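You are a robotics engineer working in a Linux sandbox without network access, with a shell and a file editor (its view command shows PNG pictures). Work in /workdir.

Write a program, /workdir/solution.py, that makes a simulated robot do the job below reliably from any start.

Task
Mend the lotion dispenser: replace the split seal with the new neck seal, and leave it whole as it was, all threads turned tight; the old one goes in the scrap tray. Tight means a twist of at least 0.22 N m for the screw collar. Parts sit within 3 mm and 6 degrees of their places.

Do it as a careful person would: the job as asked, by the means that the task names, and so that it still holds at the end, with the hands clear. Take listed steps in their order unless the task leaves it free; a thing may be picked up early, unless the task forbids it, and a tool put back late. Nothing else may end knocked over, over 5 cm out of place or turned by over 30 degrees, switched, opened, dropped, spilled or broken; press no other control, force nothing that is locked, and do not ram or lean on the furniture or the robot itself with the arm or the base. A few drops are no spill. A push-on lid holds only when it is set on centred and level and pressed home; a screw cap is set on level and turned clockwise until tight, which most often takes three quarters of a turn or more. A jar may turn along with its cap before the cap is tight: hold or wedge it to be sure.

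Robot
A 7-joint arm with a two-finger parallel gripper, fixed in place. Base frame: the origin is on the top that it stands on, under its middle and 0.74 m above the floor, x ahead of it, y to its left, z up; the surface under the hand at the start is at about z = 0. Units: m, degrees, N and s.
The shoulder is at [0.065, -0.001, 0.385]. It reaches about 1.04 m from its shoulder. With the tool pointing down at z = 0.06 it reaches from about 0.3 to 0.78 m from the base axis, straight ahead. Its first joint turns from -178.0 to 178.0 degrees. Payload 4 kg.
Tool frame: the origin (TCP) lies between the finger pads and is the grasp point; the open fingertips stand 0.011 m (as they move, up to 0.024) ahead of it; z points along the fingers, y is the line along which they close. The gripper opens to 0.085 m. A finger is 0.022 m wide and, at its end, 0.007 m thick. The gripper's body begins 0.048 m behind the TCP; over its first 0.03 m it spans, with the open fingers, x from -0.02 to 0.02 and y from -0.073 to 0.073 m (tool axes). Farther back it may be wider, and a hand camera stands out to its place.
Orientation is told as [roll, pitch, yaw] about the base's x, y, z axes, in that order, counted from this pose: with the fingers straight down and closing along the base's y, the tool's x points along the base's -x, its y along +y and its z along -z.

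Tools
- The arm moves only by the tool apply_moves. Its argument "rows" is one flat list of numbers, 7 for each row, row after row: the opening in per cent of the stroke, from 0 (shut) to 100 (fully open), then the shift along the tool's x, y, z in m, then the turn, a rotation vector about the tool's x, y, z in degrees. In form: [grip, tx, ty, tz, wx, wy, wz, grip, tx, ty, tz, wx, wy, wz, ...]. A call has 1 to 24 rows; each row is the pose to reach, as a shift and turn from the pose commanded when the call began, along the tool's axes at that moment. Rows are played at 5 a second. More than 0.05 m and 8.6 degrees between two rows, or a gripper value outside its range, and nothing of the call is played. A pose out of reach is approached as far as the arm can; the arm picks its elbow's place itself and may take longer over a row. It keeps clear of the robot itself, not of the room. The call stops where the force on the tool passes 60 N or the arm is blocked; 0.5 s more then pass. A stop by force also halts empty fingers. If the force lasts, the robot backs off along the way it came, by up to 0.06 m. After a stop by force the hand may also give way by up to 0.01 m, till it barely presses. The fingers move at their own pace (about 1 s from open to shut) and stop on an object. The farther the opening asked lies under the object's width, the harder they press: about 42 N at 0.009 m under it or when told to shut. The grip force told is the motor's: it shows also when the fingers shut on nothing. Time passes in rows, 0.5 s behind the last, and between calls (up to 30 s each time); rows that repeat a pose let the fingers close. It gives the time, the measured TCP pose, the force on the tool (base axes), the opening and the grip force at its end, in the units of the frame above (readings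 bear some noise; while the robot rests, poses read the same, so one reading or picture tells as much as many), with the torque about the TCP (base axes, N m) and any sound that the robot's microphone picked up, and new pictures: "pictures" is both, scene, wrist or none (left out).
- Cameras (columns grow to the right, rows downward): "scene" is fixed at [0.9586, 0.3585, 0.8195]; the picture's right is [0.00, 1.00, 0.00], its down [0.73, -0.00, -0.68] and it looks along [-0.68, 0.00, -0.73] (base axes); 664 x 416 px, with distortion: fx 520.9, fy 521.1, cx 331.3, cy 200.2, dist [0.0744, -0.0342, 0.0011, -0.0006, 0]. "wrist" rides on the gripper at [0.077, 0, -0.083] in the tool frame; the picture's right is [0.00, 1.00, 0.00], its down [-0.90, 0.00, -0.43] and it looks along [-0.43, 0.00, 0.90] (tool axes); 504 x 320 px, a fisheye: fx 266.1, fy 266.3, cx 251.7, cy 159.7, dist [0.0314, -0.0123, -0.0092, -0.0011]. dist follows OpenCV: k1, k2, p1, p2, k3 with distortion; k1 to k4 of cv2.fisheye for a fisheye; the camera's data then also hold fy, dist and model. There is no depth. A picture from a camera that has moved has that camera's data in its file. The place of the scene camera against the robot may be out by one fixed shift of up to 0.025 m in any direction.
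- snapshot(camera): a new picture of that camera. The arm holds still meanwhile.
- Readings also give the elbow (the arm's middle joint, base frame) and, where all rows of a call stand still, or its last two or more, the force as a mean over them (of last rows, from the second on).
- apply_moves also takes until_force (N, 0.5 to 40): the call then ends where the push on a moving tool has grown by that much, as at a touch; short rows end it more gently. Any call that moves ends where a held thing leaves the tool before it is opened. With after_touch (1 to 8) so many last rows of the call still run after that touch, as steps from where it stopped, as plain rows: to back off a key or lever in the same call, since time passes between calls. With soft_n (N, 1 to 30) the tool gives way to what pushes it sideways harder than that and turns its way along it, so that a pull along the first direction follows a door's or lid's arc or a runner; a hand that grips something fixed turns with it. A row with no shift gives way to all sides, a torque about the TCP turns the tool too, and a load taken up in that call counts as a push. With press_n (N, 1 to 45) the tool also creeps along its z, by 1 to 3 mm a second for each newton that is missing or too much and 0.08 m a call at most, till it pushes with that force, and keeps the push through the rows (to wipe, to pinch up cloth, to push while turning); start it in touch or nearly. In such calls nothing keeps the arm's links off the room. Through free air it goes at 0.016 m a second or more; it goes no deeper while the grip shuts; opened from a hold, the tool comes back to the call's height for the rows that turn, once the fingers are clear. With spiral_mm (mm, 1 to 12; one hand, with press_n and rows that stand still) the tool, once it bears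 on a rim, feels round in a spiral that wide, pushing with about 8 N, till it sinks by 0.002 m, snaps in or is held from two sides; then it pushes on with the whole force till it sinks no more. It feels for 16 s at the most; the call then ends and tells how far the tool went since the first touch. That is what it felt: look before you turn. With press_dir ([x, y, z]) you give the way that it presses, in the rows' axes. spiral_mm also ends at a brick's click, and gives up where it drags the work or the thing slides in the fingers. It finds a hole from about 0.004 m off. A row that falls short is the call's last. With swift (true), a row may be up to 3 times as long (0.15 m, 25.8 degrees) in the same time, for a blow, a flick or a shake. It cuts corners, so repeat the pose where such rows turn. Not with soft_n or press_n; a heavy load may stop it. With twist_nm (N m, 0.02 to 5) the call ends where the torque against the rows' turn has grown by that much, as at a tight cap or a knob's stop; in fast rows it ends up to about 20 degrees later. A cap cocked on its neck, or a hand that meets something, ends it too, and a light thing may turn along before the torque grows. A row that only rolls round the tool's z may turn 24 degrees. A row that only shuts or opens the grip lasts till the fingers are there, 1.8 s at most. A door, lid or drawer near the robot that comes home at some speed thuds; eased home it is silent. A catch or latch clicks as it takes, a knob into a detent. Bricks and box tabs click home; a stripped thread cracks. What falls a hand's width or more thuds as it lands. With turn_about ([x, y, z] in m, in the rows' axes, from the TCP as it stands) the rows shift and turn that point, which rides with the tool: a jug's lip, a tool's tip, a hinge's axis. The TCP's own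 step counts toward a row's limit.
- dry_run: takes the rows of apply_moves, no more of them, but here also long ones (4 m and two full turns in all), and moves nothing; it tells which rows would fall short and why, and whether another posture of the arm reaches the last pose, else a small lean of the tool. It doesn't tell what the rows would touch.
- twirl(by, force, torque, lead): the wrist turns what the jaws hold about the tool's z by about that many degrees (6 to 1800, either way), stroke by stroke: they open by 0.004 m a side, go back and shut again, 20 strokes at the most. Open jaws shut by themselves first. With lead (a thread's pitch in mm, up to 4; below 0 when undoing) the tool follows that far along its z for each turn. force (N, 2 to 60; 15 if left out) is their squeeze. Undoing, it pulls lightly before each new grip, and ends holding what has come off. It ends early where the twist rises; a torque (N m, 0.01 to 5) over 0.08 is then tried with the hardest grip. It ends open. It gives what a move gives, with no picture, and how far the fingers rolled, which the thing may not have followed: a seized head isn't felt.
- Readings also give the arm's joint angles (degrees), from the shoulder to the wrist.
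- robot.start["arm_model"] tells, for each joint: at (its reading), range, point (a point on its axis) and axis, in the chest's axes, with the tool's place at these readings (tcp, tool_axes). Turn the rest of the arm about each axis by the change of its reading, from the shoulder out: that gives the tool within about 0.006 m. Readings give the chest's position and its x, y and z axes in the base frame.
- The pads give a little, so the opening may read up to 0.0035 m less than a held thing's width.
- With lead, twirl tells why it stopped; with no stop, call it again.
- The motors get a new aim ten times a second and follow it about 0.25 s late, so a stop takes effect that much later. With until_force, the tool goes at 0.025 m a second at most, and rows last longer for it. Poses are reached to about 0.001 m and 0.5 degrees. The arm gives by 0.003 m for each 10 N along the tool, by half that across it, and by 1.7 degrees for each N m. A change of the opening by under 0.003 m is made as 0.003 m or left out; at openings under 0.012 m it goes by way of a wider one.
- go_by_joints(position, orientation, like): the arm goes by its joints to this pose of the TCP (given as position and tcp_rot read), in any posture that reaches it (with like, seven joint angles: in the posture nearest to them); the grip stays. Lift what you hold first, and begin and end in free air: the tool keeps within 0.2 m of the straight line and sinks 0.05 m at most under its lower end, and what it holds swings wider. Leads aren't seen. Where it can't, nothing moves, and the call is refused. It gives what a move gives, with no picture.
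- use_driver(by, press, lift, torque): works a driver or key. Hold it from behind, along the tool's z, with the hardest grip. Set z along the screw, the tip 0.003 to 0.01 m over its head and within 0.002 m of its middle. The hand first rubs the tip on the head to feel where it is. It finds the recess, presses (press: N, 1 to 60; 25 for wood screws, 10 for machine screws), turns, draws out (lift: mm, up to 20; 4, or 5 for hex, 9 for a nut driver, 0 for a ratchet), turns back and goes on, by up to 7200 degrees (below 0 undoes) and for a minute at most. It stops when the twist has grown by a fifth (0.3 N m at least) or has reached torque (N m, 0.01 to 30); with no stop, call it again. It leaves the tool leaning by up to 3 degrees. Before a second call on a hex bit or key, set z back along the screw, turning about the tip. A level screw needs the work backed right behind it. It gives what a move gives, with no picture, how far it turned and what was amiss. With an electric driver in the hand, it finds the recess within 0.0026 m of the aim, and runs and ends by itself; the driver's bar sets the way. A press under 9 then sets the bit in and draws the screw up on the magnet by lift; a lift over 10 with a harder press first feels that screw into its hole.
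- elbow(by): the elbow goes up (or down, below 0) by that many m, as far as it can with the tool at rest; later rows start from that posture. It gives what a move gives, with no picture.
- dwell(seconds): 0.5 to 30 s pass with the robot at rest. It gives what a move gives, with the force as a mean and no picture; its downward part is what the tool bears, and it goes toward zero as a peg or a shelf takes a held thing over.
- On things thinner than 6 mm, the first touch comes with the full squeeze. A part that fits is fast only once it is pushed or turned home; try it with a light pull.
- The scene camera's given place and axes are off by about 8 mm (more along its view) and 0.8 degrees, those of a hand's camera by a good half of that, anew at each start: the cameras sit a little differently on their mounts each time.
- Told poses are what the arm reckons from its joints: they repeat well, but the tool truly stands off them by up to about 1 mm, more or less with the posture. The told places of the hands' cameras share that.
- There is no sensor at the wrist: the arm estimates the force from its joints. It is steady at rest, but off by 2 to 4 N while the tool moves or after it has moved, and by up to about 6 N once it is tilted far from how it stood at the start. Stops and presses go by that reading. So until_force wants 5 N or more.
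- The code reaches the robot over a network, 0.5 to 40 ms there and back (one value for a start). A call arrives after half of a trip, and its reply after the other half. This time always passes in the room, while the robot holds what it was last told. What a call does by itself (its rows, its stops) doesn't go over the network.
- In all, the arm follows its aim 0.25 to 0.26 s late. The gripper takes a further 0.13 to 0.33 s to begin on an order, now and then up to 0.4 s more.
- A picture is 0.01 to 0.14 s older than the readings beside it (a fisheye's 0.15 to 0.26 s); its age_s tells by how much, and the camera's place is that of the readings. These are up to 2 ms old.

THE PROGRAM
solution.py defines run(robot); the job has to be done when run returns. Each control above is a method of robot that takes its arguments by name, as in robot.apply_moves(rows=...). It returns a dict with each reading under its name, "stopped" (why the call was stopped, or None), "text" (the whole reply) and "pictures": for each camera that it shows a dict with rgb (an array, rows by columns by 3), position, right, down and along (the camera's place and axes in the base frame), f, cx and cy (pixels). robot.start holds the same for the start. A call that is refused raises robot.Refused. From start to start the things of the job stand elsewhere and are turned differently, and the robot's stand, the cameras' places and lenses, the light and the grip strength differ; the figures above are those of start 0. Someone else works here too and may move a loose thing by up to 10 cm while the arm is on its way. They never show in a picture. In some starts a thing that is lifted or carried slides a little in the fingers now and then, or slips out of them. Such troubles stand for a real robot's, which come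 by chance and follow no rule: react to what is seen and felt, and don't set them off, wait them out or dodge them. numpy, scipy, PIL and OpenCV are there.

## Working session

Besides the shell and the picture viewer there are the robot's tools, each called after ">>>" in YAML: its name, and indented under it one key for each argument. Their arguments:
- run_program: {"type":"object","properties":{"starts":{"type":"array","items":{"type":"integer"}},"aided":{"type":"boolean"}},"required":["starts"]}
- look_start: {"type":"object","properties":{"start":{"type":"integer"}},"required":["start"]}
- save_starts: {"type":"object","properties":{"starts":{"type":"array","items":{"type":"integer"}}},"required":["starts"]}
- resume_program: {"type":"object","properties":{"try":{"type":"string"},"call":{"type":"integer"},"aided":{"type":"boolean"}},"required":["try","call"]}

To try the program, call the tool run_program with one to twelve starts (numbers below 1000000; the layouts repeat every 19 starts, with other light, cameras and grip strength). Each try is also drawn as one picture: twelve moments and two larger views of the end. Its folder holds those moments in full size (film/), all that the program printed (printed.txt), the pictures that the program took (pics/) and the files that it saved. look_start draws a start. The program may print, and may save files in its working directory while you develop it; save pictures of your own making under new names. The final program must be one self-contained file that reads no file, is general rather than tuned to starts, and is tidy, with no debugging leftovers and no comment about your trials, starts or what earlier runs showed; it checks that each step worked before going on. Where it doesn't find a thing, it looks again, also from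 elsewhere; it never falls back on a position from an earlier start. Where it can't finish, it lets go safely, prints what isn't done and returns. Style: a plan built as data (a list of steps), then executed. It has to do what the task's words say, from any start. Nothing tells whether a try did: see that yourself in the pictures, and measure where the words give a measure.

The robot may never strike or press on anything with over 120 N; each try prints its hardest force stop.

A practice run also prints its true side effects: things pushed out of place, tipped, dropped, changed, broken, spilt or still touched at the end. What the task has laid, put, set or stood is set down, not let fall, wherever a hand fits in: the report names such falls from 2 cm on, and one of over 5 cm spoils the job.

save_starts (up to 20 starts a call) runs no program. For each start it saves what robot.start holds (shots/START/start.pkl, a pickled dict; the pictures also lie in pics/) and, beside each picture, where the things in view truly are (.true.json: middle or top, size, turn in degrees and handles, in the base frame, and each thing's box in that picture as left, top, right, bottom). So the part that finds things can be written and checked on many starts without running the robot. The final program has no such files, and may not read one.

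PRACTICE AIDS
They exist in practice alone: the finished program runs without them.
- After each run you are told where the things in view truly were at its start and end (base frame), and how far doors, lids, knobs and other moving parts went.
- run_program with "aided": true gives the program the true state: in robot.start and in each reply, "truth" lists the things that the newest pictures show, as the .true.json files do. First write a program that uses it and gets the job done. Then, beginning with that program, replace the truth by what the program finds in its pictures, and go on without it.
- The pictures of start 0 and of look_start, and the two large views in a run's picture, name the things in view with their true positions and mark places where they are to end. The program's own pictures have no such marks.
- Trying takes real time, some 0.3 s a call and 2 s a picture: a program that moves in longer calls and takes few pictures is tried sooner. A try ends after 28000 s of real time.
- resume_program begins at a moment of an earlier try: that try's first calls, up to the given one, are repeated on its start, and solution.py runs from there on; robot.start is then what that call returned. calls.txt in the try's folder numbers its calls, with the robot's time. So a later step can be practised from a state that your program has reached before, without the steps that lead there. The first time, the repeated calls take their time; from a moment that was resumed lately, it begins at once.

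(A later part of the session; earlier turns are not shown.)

```bash
cd /workdir && ls && wc -l src/*.py && cat build.sh
```

```text
build.sh
cam.py
colstat.py
dv.py
e1.py
e10.py
e11.py
e12.py
e13.py
e14.py
e15.py
e16.py
e2.py
e3.py
e4.py
e5.py
e6.py
e7.py
e8.py
e9.py
lg.sh
mont.py
next.py
pics
runs
shots
solution.py
src
src_v1
start0
t1.py
v
x1.py
x10.py
x11.py
x12.py
x2.py
x3.py
x4.py
x5.py
x6.py
x7.py
x8.py
x9.py
xlib.py
  559 src/a_vis.py
  120 src/b_room.py
  165 src/c_arm.py
  133 src/c_grip.py
  570 src/d_job.py
   25 src/y_drop.py
   18 src/y_touch.py
   72 src/z_dev.py
 1662 total
#!/bin/bash
cd /workdir; cat src/[a-e]_*.py > solution.py; for x in "$@"; do cat src/$x.py >> solution.py; done; python3 -c "import ast;ast.parse(open('solution.py').read())"; wc -l solution.py
```

```bash
cd /workdir && cat src/d_job.py
```

```text
# ---------------------------------------------------------------- the job

# Heights at which the parts sit on the bottle, and how far above that they are clear of it.
SEATS = {'old seal': 0.127, 'new seal': 0.127, 'pump': 0.143, 'collar': 0.121, 'head': 0.178}
CLEAR = {'old seal': 0.025, 'new seal': 0.025, 'pump': 0.11, 'collar': 0.075, 'head': 0.026}
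THREAD_START, STAND_TOP, TRAY_FLOOR, HIGH = 0.1275, 0.102, 0.004, 0.37
TIGHTENING_TORQUE = 0.55
LIKELY, SURE = 0.5, 0.62  # scores from which a fit may be the thing, and is taken for it without more ado


def on_table(slack, yaw=0):
    return slack, slack, 0, 0, 0, yaw


class Job:
    def __init__(self, robot):
        self.robot, self.arm, self.room = robot, Arm(robot), Room()
        self.held = None  # the part in the hand
        self.hold = self.first_hold = None  # the hand's pose in that part's frame, now and when it was taken
        self.spout_turn = 0.0  # the spout's first direction, against the bottle's
        self.last_seen = None  # where to begin looking for a part that is lost

    # ------------------------------------------------------------ looking

    def look(self):
        view = self.arm.look()
        if not self.held:
            self.room.note_table(view)
        return view

    def others(self, name):
        """The things that may hide this one."""
        return self.room.bodies(name) + ([Body(self.held, self.arm.hand * self.hold.inverse())] if self.held else [])

    def refit(self, name, views, slack, pose=None):
        """Fits a thing near where it is thought to be; gives its pose and score."""
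        body = Body(name, pose or self.room.poses[name], slack, pivot=UP * (PARTS[name].middle if name in PARTS else 0))
        body, score = best_fit([body], views, self.others(name))
        return body.pose, score

    def look_at(self, point, height, facing=0):
        """Looks at a point from about a height above it. Gives None where the hand cannot get a view."""
        points, obstacles = hand_points(self.arm.opening), self.room.obstacles()
        across = np.cross(unit((point - SHOULDER) * [1, 1, 0]), UP)
        for above in np.arange(height, max(height, 0.3) + 0.01, 0.03):
            for lean in (0, 15, -15, 30, -30, 45):
                hand = overhead(point, point[2] + above, bearing(point) + facing).turned(turn(across * lean), point)
                if wrist_roll(hand) is not None and min(gap(hand, points, obstacles)) > 0.015:
                    self.travel(hand)
                    return self.look()
        return None

    def sweep(self, around):
        """Views from high up, near a point first and then from all round the bottle."""
        bottle = self.room.poses['bottle'].p
        aside = (around - bottle) * [1, 1, 0]
        spots = [bottle + unit(aside) * min(np.linalg.norm(aside), 0.18)]
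        spots += [bottle + 0.18 * turn(UP * (bearing(bottle) + angle)) @ X for angle in (0, -90, 90, 180)]
        for spot in spots:
            for facing in (0, 90, -90):
                view = self.look_at(spot, HIGH - 0.04, facing)
                if view:
                    yield view

    def dispenser_places(self):
        """Places to try for the dispenser: from the scene camera first, then from the hand's."""
        view = View(self.robot.start['pictures']['scene'], self.arm.cameras['scene'])
        view.learn_grey()
        yield from candidates('dispenser', [view], 1.3)[:2]
        for angle in (0, 35, 70, -35, -70):
            self.arm.settle(overhead(SHOULDER + 0.45 * turn(UP * angle) @ X, HIGH + 0.04, angle))
            yield from candidates('dispenser', [self.arm.look()], 1.2)[:1]
            yield from candidates('dispenser', [self.arm.look('scene')], 1.6)[:1]

    def survey(self):
        """Finds the dispenser and the things around it, and learns how the hand's camera sits."""
        arm = self.arm
        arm.move(arm.aim.shifted(UP * max(HIGH - arm.aim.p[2], 0)))
        for place in self.dispenser_places():
            if wrist_roll(overhead(place, HIGH, bearing(place))) is None:
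                continue
            arm.settle(overhead(place, HIGH, bearing(place)))
            view = arm.look()
            view.learn_grey()
            near = [p for p in candidates('dispenser', [view], 1.2) if np.linalg.norm(p - place) < 0.12]
            if near and self.calibrate(near[0], view):
                return
            arm.rise(max(HIGH - arm.aim.p[2], 0))
        raise Trouble('the dispenser is not to be seen')

    def calibrate(self, place, view):
        """Looks at the dispenser from several sides and fits it and the camera's mount together."""
        arm, room, views = self.arm, self.room, [view]
        view.camera.mount = Pose()
        collar = Body('collar', upright(place, SEATS['collar']), on_table(15))
        fit([collar], views, (6, 4, 3, 2))
        heads = [Body('head', upright(collar.pose.p, SEATS['head'], yaw), on_table(3, 10)) for yaw in range(0, 360, 15)]
        head, score = best_fit(heads, views, [Body('collar', collar.pose)], (3, 2, 1))
        if score < LIKELY:
            return False
        bodies = [collar, Body('head', head.pose, on_table(15, 10))]
        for facing, height in ((-90, 0.31), (90, 0.31), (90, 0.24), (-90, 0.24), (0, 0.24)):
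            arm.move(overhead(collar.pose.p, height, bearing(place) + facing))
            views.append(arm.look())
            fit(bodies, views, (7, 5, 3, 2), calibrate=True)
        for spot in candidates('stand', views, 2.0)[:1]:
            bodies.append(Body('stand', upright(spot), on_table(8)))
        fit(bodies, views, (3, 2, 1.5, 1, 0.8, 0.8, 0.8), calibrate=True)
        if min(match(body, views, bodies) for body in bodies[:2]) < SURE:
            return False
        room.poses = {body.name: body.pose for body in bodies}
        for name in ('old seal', 'pump', 'neck', 'nest', 'bottle'):
            room.poses[name] = upright(collar.pose.p, SEATS.get(name, 0), room.poses['head'].yaw)
        for name in ('bottle', 'nest'):
            room.poses[name], _ = self.refit(name, views, on_table(0.3, 8))
        self.spout_turn = wrap(room.poses['head'].yaw - room.poses['bottle'].yaw)
        for view in views:
            room.note_table(view)
        for name in ('stand', 'tray', 'new seal'):
            if name not in room.poses:
                self.find(name, views)
        return True

    def spot(self, name, views):
        """Looks for an upright thing on the table in these views."""
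        for place in candidates(name, views, 1.0):
            guesses = [Body(name, upright(place, 0, yaw), on_table(8, 15 * (name == 'tray')))
                       for yaw in (range(0, 180, 30) if name == 'tray' else [0])]
            body, score = best_fit(guesses, views, self.others(name))
            if score > LIKELY:
                self.room.poses[name] = body.pose
                return True
        return False

    def find(self, name, views):
        """Finds an upright thing, looking from other places too if need be."""
        around = self.room.poses.get(name, self.room.poses['bottle']).p
        if not (self.spot(name, views) or any(self.spot(name, [view]) for view in self.sweep(around))):
            raise Lost(f'the {name} is not to be seen')

    def lose(self, name):
        """Stops trusting what is known of a part's pose."""
        if name in self.room.poses:
            self.last_seen = self.room.poses.pop(name).p

    def search(self, name):
        """Finds a part that has been moved or has fallen, in whatever way it lies."""
        self.arm.jaws(STROKE)
        for view in self.sweep(self.last_seen):
            groups = self.room.sightings(name, view) + self.fallen_back(name)
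            fits = [best_fit([Body(name, pose, (5, 5, 1, 4, 4, 10), pivot=SKINS[name].mean(0)) for pose in poses],
                             [view], self.others(name), (3, 2, 1.5, 1)) for poses in groups]
            for index in np.argsort([-score for _, score in fits])[:2]:
                if fits[index][1] > LIKELY and self.inspect(name, groups[index], view):
                    return
        raise Lost(f'the {name} is not to be seen')

    def fallen_back(self, name):
        """Groups of poses that a part has if it is back on the bottle or in the stand."""
        poses = self.room.poses
        yaws = range(0, 360, 20 if name == 'head' else 360)
        seats = [[upright(poses['neck'].p, SEATS[name] + high, yaw) for high in (0, 0.008) for yaw in yaws]]
        return seats + [[upright(poses['stand'].p, STAND_TOP)]] * (name == 'pump')

    def inspect(self, name, poses, far):
        """Looks closely at a place from three sides and takes the pose that is borne out best, if any is."""
        point, others = middle(name, poses[0]), self.others(name)
        views = [view for view in (self.look_at(point, 0.1, facing) for facing in (-100, 0, 100)) if view]
        floor, ray = poses[0].apply(SKINS[name])[:, 2].min(), far.eye.p - point
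        best = LIKELY, None
        for high in (0, 0.012, 0.024) if floor < 0.01 else (0,):
            for pose in poses:
                body = Body(name, pose.shifted(ray * high / ray[2]), (8, 8, 8, 15, 15, 15), pivot=SKINS[name].mean(0))
                fit([body, *others], views + [far], (6, 4, 3, 2, 1.5, 1, 0.8))
                above = (body.pose.apply(SKINS[name])[:, 2].min() - floor) / MM
                score = match(body, views, others) - 0.25 * ramp(-above, 1, 6) - 0.08 * ramp(above, 1.5, 6)
                if score > best[0]:
                    best = score, body.pose
            if best[0] > 0.75:
                break
        if best[1]:
            self.room.poses[name] = best[1]
        return best[1] is not None

    def measure(self, name, view):
        """A part's pose near the known one: at the known height and tilt if the picture bears that out."""
        yaw = 8 * (name == 'head' or 10 < self.room.poses[name].tilt < 170)
        level, score = self.refit(name, [view], on_table(4, yaw))
        free, free_score = self.refit(name, [view], (4, 4, 3, 4, 4, yaw), level)
        off = abs(free.p[2] - level.p[2]) > 0.003 or angle_between(free.axis, level.axis) > 5
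        return (free, free_score) if off and free_score > score + 0.05 else (level, score)

    def locate(self, name, where=None):
        """Goes over a part and measures it, searching if it is not where it was. Gives the hand pose that takes it."""
        room = self.room
        for _ in range(5):
            searched = name not in room.poses
            if searched:
                self.search(name)
            before, hand = room.poses[name], self.choose_grip(name, where)
            self.arm.jaws(PARTS[name].open)
            self.travel(hand.shifted(-APPROACH * hand.axis))
            pose, score = self.measure(name, self.look())
            if score < (LIKELY - 0.1 if searched else SURE):
                self.lose(name)
                continue
            room.poses[name] = pose
            again = self.choose_grip(name, where, hand)
            if np.linalg.norm(pose.p - before.p) < 0.01:
                self.travel(again.shifted(-APPROACH * again.axis))
                return again
        raise Trouble(f'the {name} cannot be made out')

    def check_hold(self):
        """Measures how the held part sits in the fingers now."""
        name, part, arm = self.held, PARTS[self.held], self.arm
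        view = self.look()
        if not arm.gripping:
            raise Trouble(f'the {name} is not in the fingers')
        shape, yaw = 'squeezed ' + name if 'seal' in name else name, 10 * (name == 'head')
        near = [(0, 0, tilt, 0) for tilt in (0, -6, 6, -12, 12)] + [(0, 4, 0, 0)] + [(0, 0, 0, -14), (0, 0, 0, 14)] * (yaw > 0)
        far = [(x, z, tilt, 0) for x in (-5, 0, 5) for z in (0, 5, 10) for tilt in range(-42, 43, 7)]
        best = 0.0, None
        for offsets in (near, far):
            for index, (x, z, tilt, twist) in enumerate(offsets):
                hold = self.hold if offsets is near and index == 0 else self.first_hold
                body = Body(shape, arm.hand * hold.inverse(), (3, 0.6, 3, 0.8, 10, yaw), arm.hand.R, part.middle * UP)
                body.offset = np.array([x, 0, z, 0, tilt, twist], float)
                score = best_fit([body], [view])[1] + 0.03 * (hold is self.hold and not (x or z or tilt or twist))
                if score > best[0]:
                    best = score, body.pose
            if best[0] > SURE:
                break
        if best[0] > LIKELY - 0.1:
            self.hold = best[1].inverse() * arm.hand

    # ------------------------------------------------------------ planning

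    def goal(self, name, where):
        """The stops at which a part is where it is to go."""
        poses = self.room.poses
        if where == 'table':
            spot = self.room.free_spot(name, poses['bottle'].p, 0.095)
            return [Stop(where, upright(spot), 30, 0.0)]
        if where == 'stand':
            return [Stop(where, upright(poses['stand'].p, STAND_TOP), 55, 0.0)]
        if where == 'tray':
            return [Stop(where, resting(name, up, upright(poses['tray'].p, TRAY_FLOOR).p), 35, 0.0) for up in (UP, -UP)]
        host = {'new seal': 'neck', 'pump': 'new seal', 'collar': 'pump', 'head': 'pump'}[name]
        seat = upright(poses[host].p, THREAD_START if name == 'collar' else SEATS[name], poses['bottle'].yaw + self.spout_turn)
        return [Stop(where, seat, 25, 0.0)]

    def stages(self, name, where):
        """Groups of stops for a part, the most wanted first: its goal, then places where it can be gripped anew."""
        if where:
            yield self.goal(name, where)
        if name == 'pump' and where != 'stand':
            yield self.goal(name, 'stand')
        spot = self.room.free_spot(name, self.room.poses['bottle'].p, 0.13)
        ups = [np.array(up, float) for up in RESTS[name]]
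        ups += [X] if name == 'head' else [up * [-1, 1, 1] for up in ups if up[0]]
        for level in (1, 0, -1):
            yield [Stop('table', resting(name, up, spot), MOST_LEAN, 0.013) for up in ups if round(up[2]) == level]

    def choose_grip(self, name, where, near=None):
        """The hand pose that takes a part so that it can go to the most wanted stop."""
        pose = self.room.poses[name]
        around = self.room.around(name, pose)
        if name == 'collar' and self.on_thread(pose):
            return overhead(pose.p, pose.p[2] + PARTS[name].tcp, bearing(pose.p))
        for stops in self.stages(name, where):
            plans = [plan_grip(name, pose, around, stop, self.room.around(name, stop.pose), near) for stop in stops]
            cost, hand = min(plans, key=first, default=(np.inf, None))
            if hand:
                return hand
        raise Trouble(f'the hand cannot get at the {name}')

    def choose_stop(self, where):
        """The most wanted stop to which the held part can go as it is held, and the hand pose there."""
        name, room = self.held, self.room

        def next_stage(stop):
            """A part that is laid on its side should lie so that it can be stood up from there."""
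            if stop.where != 'table' or abs(stop.pose.axis[2]) > 0.5:
                return lambda hand: 0
            target = self.goal(name, 'stand')[0] if name == 'pump' else stop._replace(pose=upright(stop.pose.p))
            around = room.around(name, stop.pose), room.around(name, target.pose)
            return lambda hand: min(plan_grip(name, self.left_at(stop, hand), around[0], target, around[1])[0], 999)

        for stops in self.stages(name, where):
            plans = [(*hand_for(name, stop, self.hold, room.around(name, stop.pose), next_stage(stop)), stop) for stop in stops]
            cost, hand, stop = min(plans, key=first, default=(np.inf, None, None))
            if hand:
                return stop, hand
        raise Trouble(f'the {name} cannot be set down as it is held')

    def left_at(self, stop, hand):
        """The pose in which the held part comes to rest when the hand lets it go at a stop."""
        pose = hand * self.hold.inverse()
        return upright(pose.p, stop.pose.p[2]) * Pose(R=pose.R) if stop.where == 'table' else stop.pose

    def on_thread(self, pose):
        off = pose.p - upright(self.room.poses['neck'].p, SEATS['collar']).p
        return np.linalg.norm(off[:2]) < 0.005 and abs(off[2]) < 0.01 and pose.tilt < 7

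    def travel(self, goal):
        """Goes up as far as is needed, across, and down."""
        arm, points = self.arm, hand_points(self.arm.opening)
        if self.held:
            skin = self.hold.local(SKINS[self.held][::4])
            points = np.vstack([points, np.c_[skin, np.zeros(len(skin))]])
        obstacles, start = self.room.obstacles(), arm.aim
        lowest = max(start.p[2], goal.p[2])
        wanted = min(0.008, *(min(gap(pose, points, obstacles)) - 0.003 for pose in (start, goal)))
        for level in np.arange(lowest, max(lowest, HIGH) + 0.01, 0.02):
            corners = [pose.shifted(UP * (level - pose.p[2])) for pose in (start, goal)]
            if all(min(gap(pose, points, obstacles)) > max(wanted, 0.001) for pose in arm.path(*corners, 0.02)):
                break
        try:
            for pose in corners:
                arm.move(pose)
        except OutOfReach:
            self.change_posture()
            arm.move(goal.shifted(UP * max(0.3 - goal.p[2], 0)))
        arm.move(goal)

    def change_posture(self):
        """Goes high over the bottle and untwists the arm there."""
        arm, bottle = self.arm, self.room.poses['bottle'].p
        arm.follow(arm.aim.shifted(UP * max(HIGH + 0.04 - arm.aim.p[2], 0)), 0.035)
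        arm.settle(overhead(bottle, HIGH + 0.04, bearing(bottle)))

    # ------------------------------------------------------------ handling

    def reach_in(self, hand):
        if self.arm.feel(hand) > 0.003:
            raise Trouble('the fingers met something on the way in')

    def take(self, name, where):
        """Takes a part from wherever it is, pulling or unscrewing it off the bottle."""
        arm, part = self.arm, PARTS[name]
        hand = self.locate(name, where)
        pose = squared(name, self.room.poses[name], -hand.R[:, 1])
        self.reach_in(hand)
        self.hold = self.first_hold = pose.inverse() * arm.hand
        if name == 'collar' and self.on_thread(pose):
            self.unscrew()
        arm.jaws(part.shut)
        self.lose(name)
        self.held = name
        if not arm.gripping:
            raise Trouble(f'the fingers have missed the {name}')
        arm.rise(0.016, 0.004)
        arm.rise(CLEAR[name] - 0.01 if pose.p[2] > 0.09 else 0.015)
        self.check_hold()

    def unscrew(self):
        for _ in range(2):
            self.arm.twirl(by=-900, force=40, lead=-3)
            if 'come off' in self.arm.stopped:
                return
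        raise Trouble('the collar does not come off')

    def put(self, where):
        """Carries the held part to its goal or to a stage on the way, lowers it by feel and lets go. Gives the stop."""
        arm, name = self.arm, self.held
        stop, hand = self.choose_stop(where)
        if stop.where == 'tray':
            self.check_tray(hand)
            stop, hand = self.choose_stop(where)
        clear = 0.035 if stop.where in ('table', 'tray') else CLEAR[name]
        for _ in range(3):
            self.travel(hand.shifted(UP * (clear + 0.005)))
            self.check_hold()
            before = hand
            hand = hand_for(name, stop, self.hold, self.room.around(name, stop.pose), lambda h: h.turn_to(before))[1]
            if hand is None:
                raise Trouble(f'the {name} has slid too far in the fingers')
            if hand.turn_to(before) < 8:
                break
        arm.move(hand.shifted(UP * clear))
        arm.heard = ''
        high = self.lower(hand)
        if high > 0.0025 and stop.where in ('bottle', 'stand') and name != 'new seal':
            high = self.feel_in(hand, 22 if name == 'head' else 9)
        if name == 'head' and stop.where == 'bottle':
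            high = self.snap_on(hand)
        if high > 0.006:
            arm.rise(clear - high, 0.008)
            self.room.blocked += [stop.pose.p] * (stop.where == 'table')
            raise Trouble(f'the {name} does not go down into its place')
        self.held, self.room.poses[name] = None, self.left_at(stop, hand)
        arm.jaws(PARTS[name].open)
        arm.back_off(APPROACH)
        return stop

    def check_tray(self, hand):
        self.travel(hand.shifted(UP * 0.15))
        view = self.look()
        pose, score = self.refit('tray', [view], on_table(8, 8))
        if score > LIKELY:
            self.room.poses['tray'] = pose
        else:
            self.find('tray', [view])

    def lower(self, hand):
        """Lowers the held part until it bears; gives how far it is still above its place."""
        if self.arm.feel(hand.shifted(0.012 * UP), 6) < 0.002:
            self.arm.feel(hand.shifted(-0.001 * UP), 6, 0.002)
        return self.arm.hand.p[2] - hand.p[2]

    def feel_in(self, hand, force):
        arm = self.arm
        arm.play([arm.aim] * 3, press_n=force, spiral_mm=3, press_dir=(arm.aim.R.T @ -UP).tolist())
        return arm.hand.p[2] - hand.p[2]

    def snap_on(self, hand):
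        arm = self.arm
        for _ in range(8):
            if 'snap' in arm.heard or arm.hand.p[2] < hand.p[2] - 0.003 or arm.reply['contact_force'][2] > 30:
                break
            arm.play([arm.aim.shifted(-0.002 * UP)] * 2)
        high = arm.hand.p[2] - hand.p[2]
        arm.move(arm.hand.shifted(0.0005 * UP))
        return high

    def press(self, name, opening, top, force):
        """Presses a part home with the fingertips."""
        arm, pose = self.arm, self.room.poses[name]
        hand = overhead(pose.p, top + fingertip(opening), bearing(pose.p))
        arm.move(hand.shifted(0.03 * UP))
        arm.jaws(opening)
        arm.feel(hand.shifted(-0.012 * UP), force, 0.002)
        arm.move(hand.shifted(0.04 * UP), 0.02)
        arm.jaws(PARTS[name].open)

    def check_place(self, name, where):
        """Sees that a part that was let go stands in its place."""
        place = self.room.poses[name]
        if where == 'bottle' and name == 'new seal':
            self.press(name, 0.030, SEATS[name] + 0.016, 12)
        elif where == 'bottle' and name == 'head' and 'snap' not in self.arm.heard:
            self.press(name, 0.0, SEATS[name] + 0.022, 25)
        pose, score = self.measure(name, self.look())
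        if score < SURE:
            self.lose(name)
            self.search(name)
            pose = self.room.poses[name]
        self.room.poses[name] = pose
        off, room = pose.p - place.p, {'table': 0.03, 'tray': 0.018}.get(where, 0.004)
        if np.linalg.norm(off[:2]) > room:
            raise Trouble(f'the {name} is not where it was put')
        if angle_between(pose.axis, place.axis) > 5 or abs(off[2]) > 0.003:
            raise Trouble(f'the {name} does not sit level in its place')
        if name == 'head' and where == 'bottle' and abs(wrap(pose.yaw - place.yaw)) > 3.5:
            raise Trouble('the spout points another way than before')

    def recover(self, name):
        """After trouble: lets things come to rest, and frees the hand unless it still has the part."""
        arm = self.arm
        arm.wait(3)
        if self.held and arm.gripping:
            return
        self.held, self.last_seen = None, arm.hand.p
        self.lose(name)
        arm.jaws(max(arm.opening, PARTS[name].open))
        arm.follow(arm.aim.shifted(-APPROACH * arm.aim.axis), 0.02)

    # ------------------------------------------------------------ steps

    def bring(self, name, where):
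        """Brings a part to its goal. One that lies the wrong way up is stood up stage by stage."""
        failures = 0
        for _ in range(12):
            try:
                if not self.held:
                    failures = 0
                    self.take(name, where)
                stop = self.put(where if failures < 2 else None)
                if stop.where == where and (where != 'table' or stop.pose.tilt < 1):
                    return self.check_place(name, where)
                self.lose(name)
            except Lost:
                raise
            except Trouble as trouble:
                print(f'  {name}: {trouble}')
                failures += 1
                self.recover(name)
        raise Trouble(f'the {name} did not get to the {where}')

    def look_at_neck(self):
        for facing in (0, 70, -70):
            view = self.look_at(self.room.poses['neck'].p + 0.133 * UP, 0.07, facing)
            pose, score = self.refit('neck', [view], on_table(3))
            if score > LIKELY - 0.1:
                self.room.poses['neck'] = pose
                return
        raise Trouble('the open neck cannot be made out')

    def tighten(self):
        arm, room = self.arm, self.room
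        for _ in range(4):
            hand = self.locate('collar')
            if not self.on_thread(room.poses['collar']):
                self.bring('collar', 'bottle')
                continue
            self.reach_in(hand)
            arm.twirl(by=1000, force=25, torque=TIGHTENING_TORQUE, lead=3)
            tight = 'torque asked for' in arm.stopped
            arm.opening = arm.width
            arm.jaws(PARTS['collar'].open)
            arm.rise(0.075)
            axis = room.poses['collar'].p
            views = [self.look_at(upright(axis, 0.14).p, 0.085, facing) for facing in (-60, 60)]
            pose, score = self.refit('collar', views, (3, 3, 4, 3, 3, 0), upright(axis, SEATS['collar'] + 0.003))
            down = score > LIKELY and pose.p[2] < SEATS['collar'] + 0.0025 and pose.tilt < 4
            room.poses['collar'] = pose
            if tight and down:
                room.poses['collar'], _ = self.refit('collar', views, on_table(3), upright(pose.p, SEATS['collar']))
                axis, yaw = room.poses['collar'].p, room.poses['bottle'].yaw
                room.poses['bottle'], _ = self.refit('bottle', views, on_table(0.3, 3), upright(axis, 0, yaw))
                room.poses['pump'], _ = self.refit('pump', views, on_table(0.7), upright(axis, SEATS['pump']))
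                return
            print('  collar: it is not yet down and tight')
            if tight:
                self.bring('collar', 'bottle')
        raise Trouble('the collar does not get tight')

    def stand_clear(self):
        """Sets down what is still held, and lifts the hand away."""
        arm = self.arm
        for _ in range(3):
            if self.held and arm.gripping:
                with suppress(Trouble):
                    self.put(None)
        if self.held and arm.gripping:
            arm.feel(arm.aim.shifted(-arm.aim.p[2] * UP), 6)
        arm.jaws(max(arm.opening, 0.07))
        arm.follow(arm.aim.shifted(UP * max(HIGH - 0.04 - arm.aim.p[2], 0)), 0.035)


PLAN = [
    ('find the things', Job.survey, ()),
    ('pull the head off', Job.bring, ('head', 'table')),
    ('unscrew the collar', Job.bring, ('collar', 'table')),
    ('lift the pump into its stand', Job.bring, ('pump', 'stand')),
    ('put the split seal in the scrap tray', Job.bring, ('old seal', 'tray')),
    ('look at the open neck', Job.look_at_neck, ()),
    ('fit the new seal', Job.bring, ('new seal', 'bottle')),
    ('put the pump back', Job.bring, ('pump', 'bottle')),
    ('set the collar on', Job.bring, ('collar', 'bottle')),
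    ('turn the collar tight', Job.tighten, ()),
    ('press the head on', Job.bring, ('head', 'bottle')),
]


def run(robot):
    job = Job(robot)
    for index, (label, step, arguments) in enumerate(PLAN):
        try:
            step(job, *arguments)
        except Trouble as trouble:
            print(f'Stopped: {trouble}. Not done: ' + '; '.join(entry[0] for entry in PLAN[index:]) + '.')
            break
    else:
        print('The dispenser is mended.')
    with suppress(Trouble):
        job.stand_clear()
```

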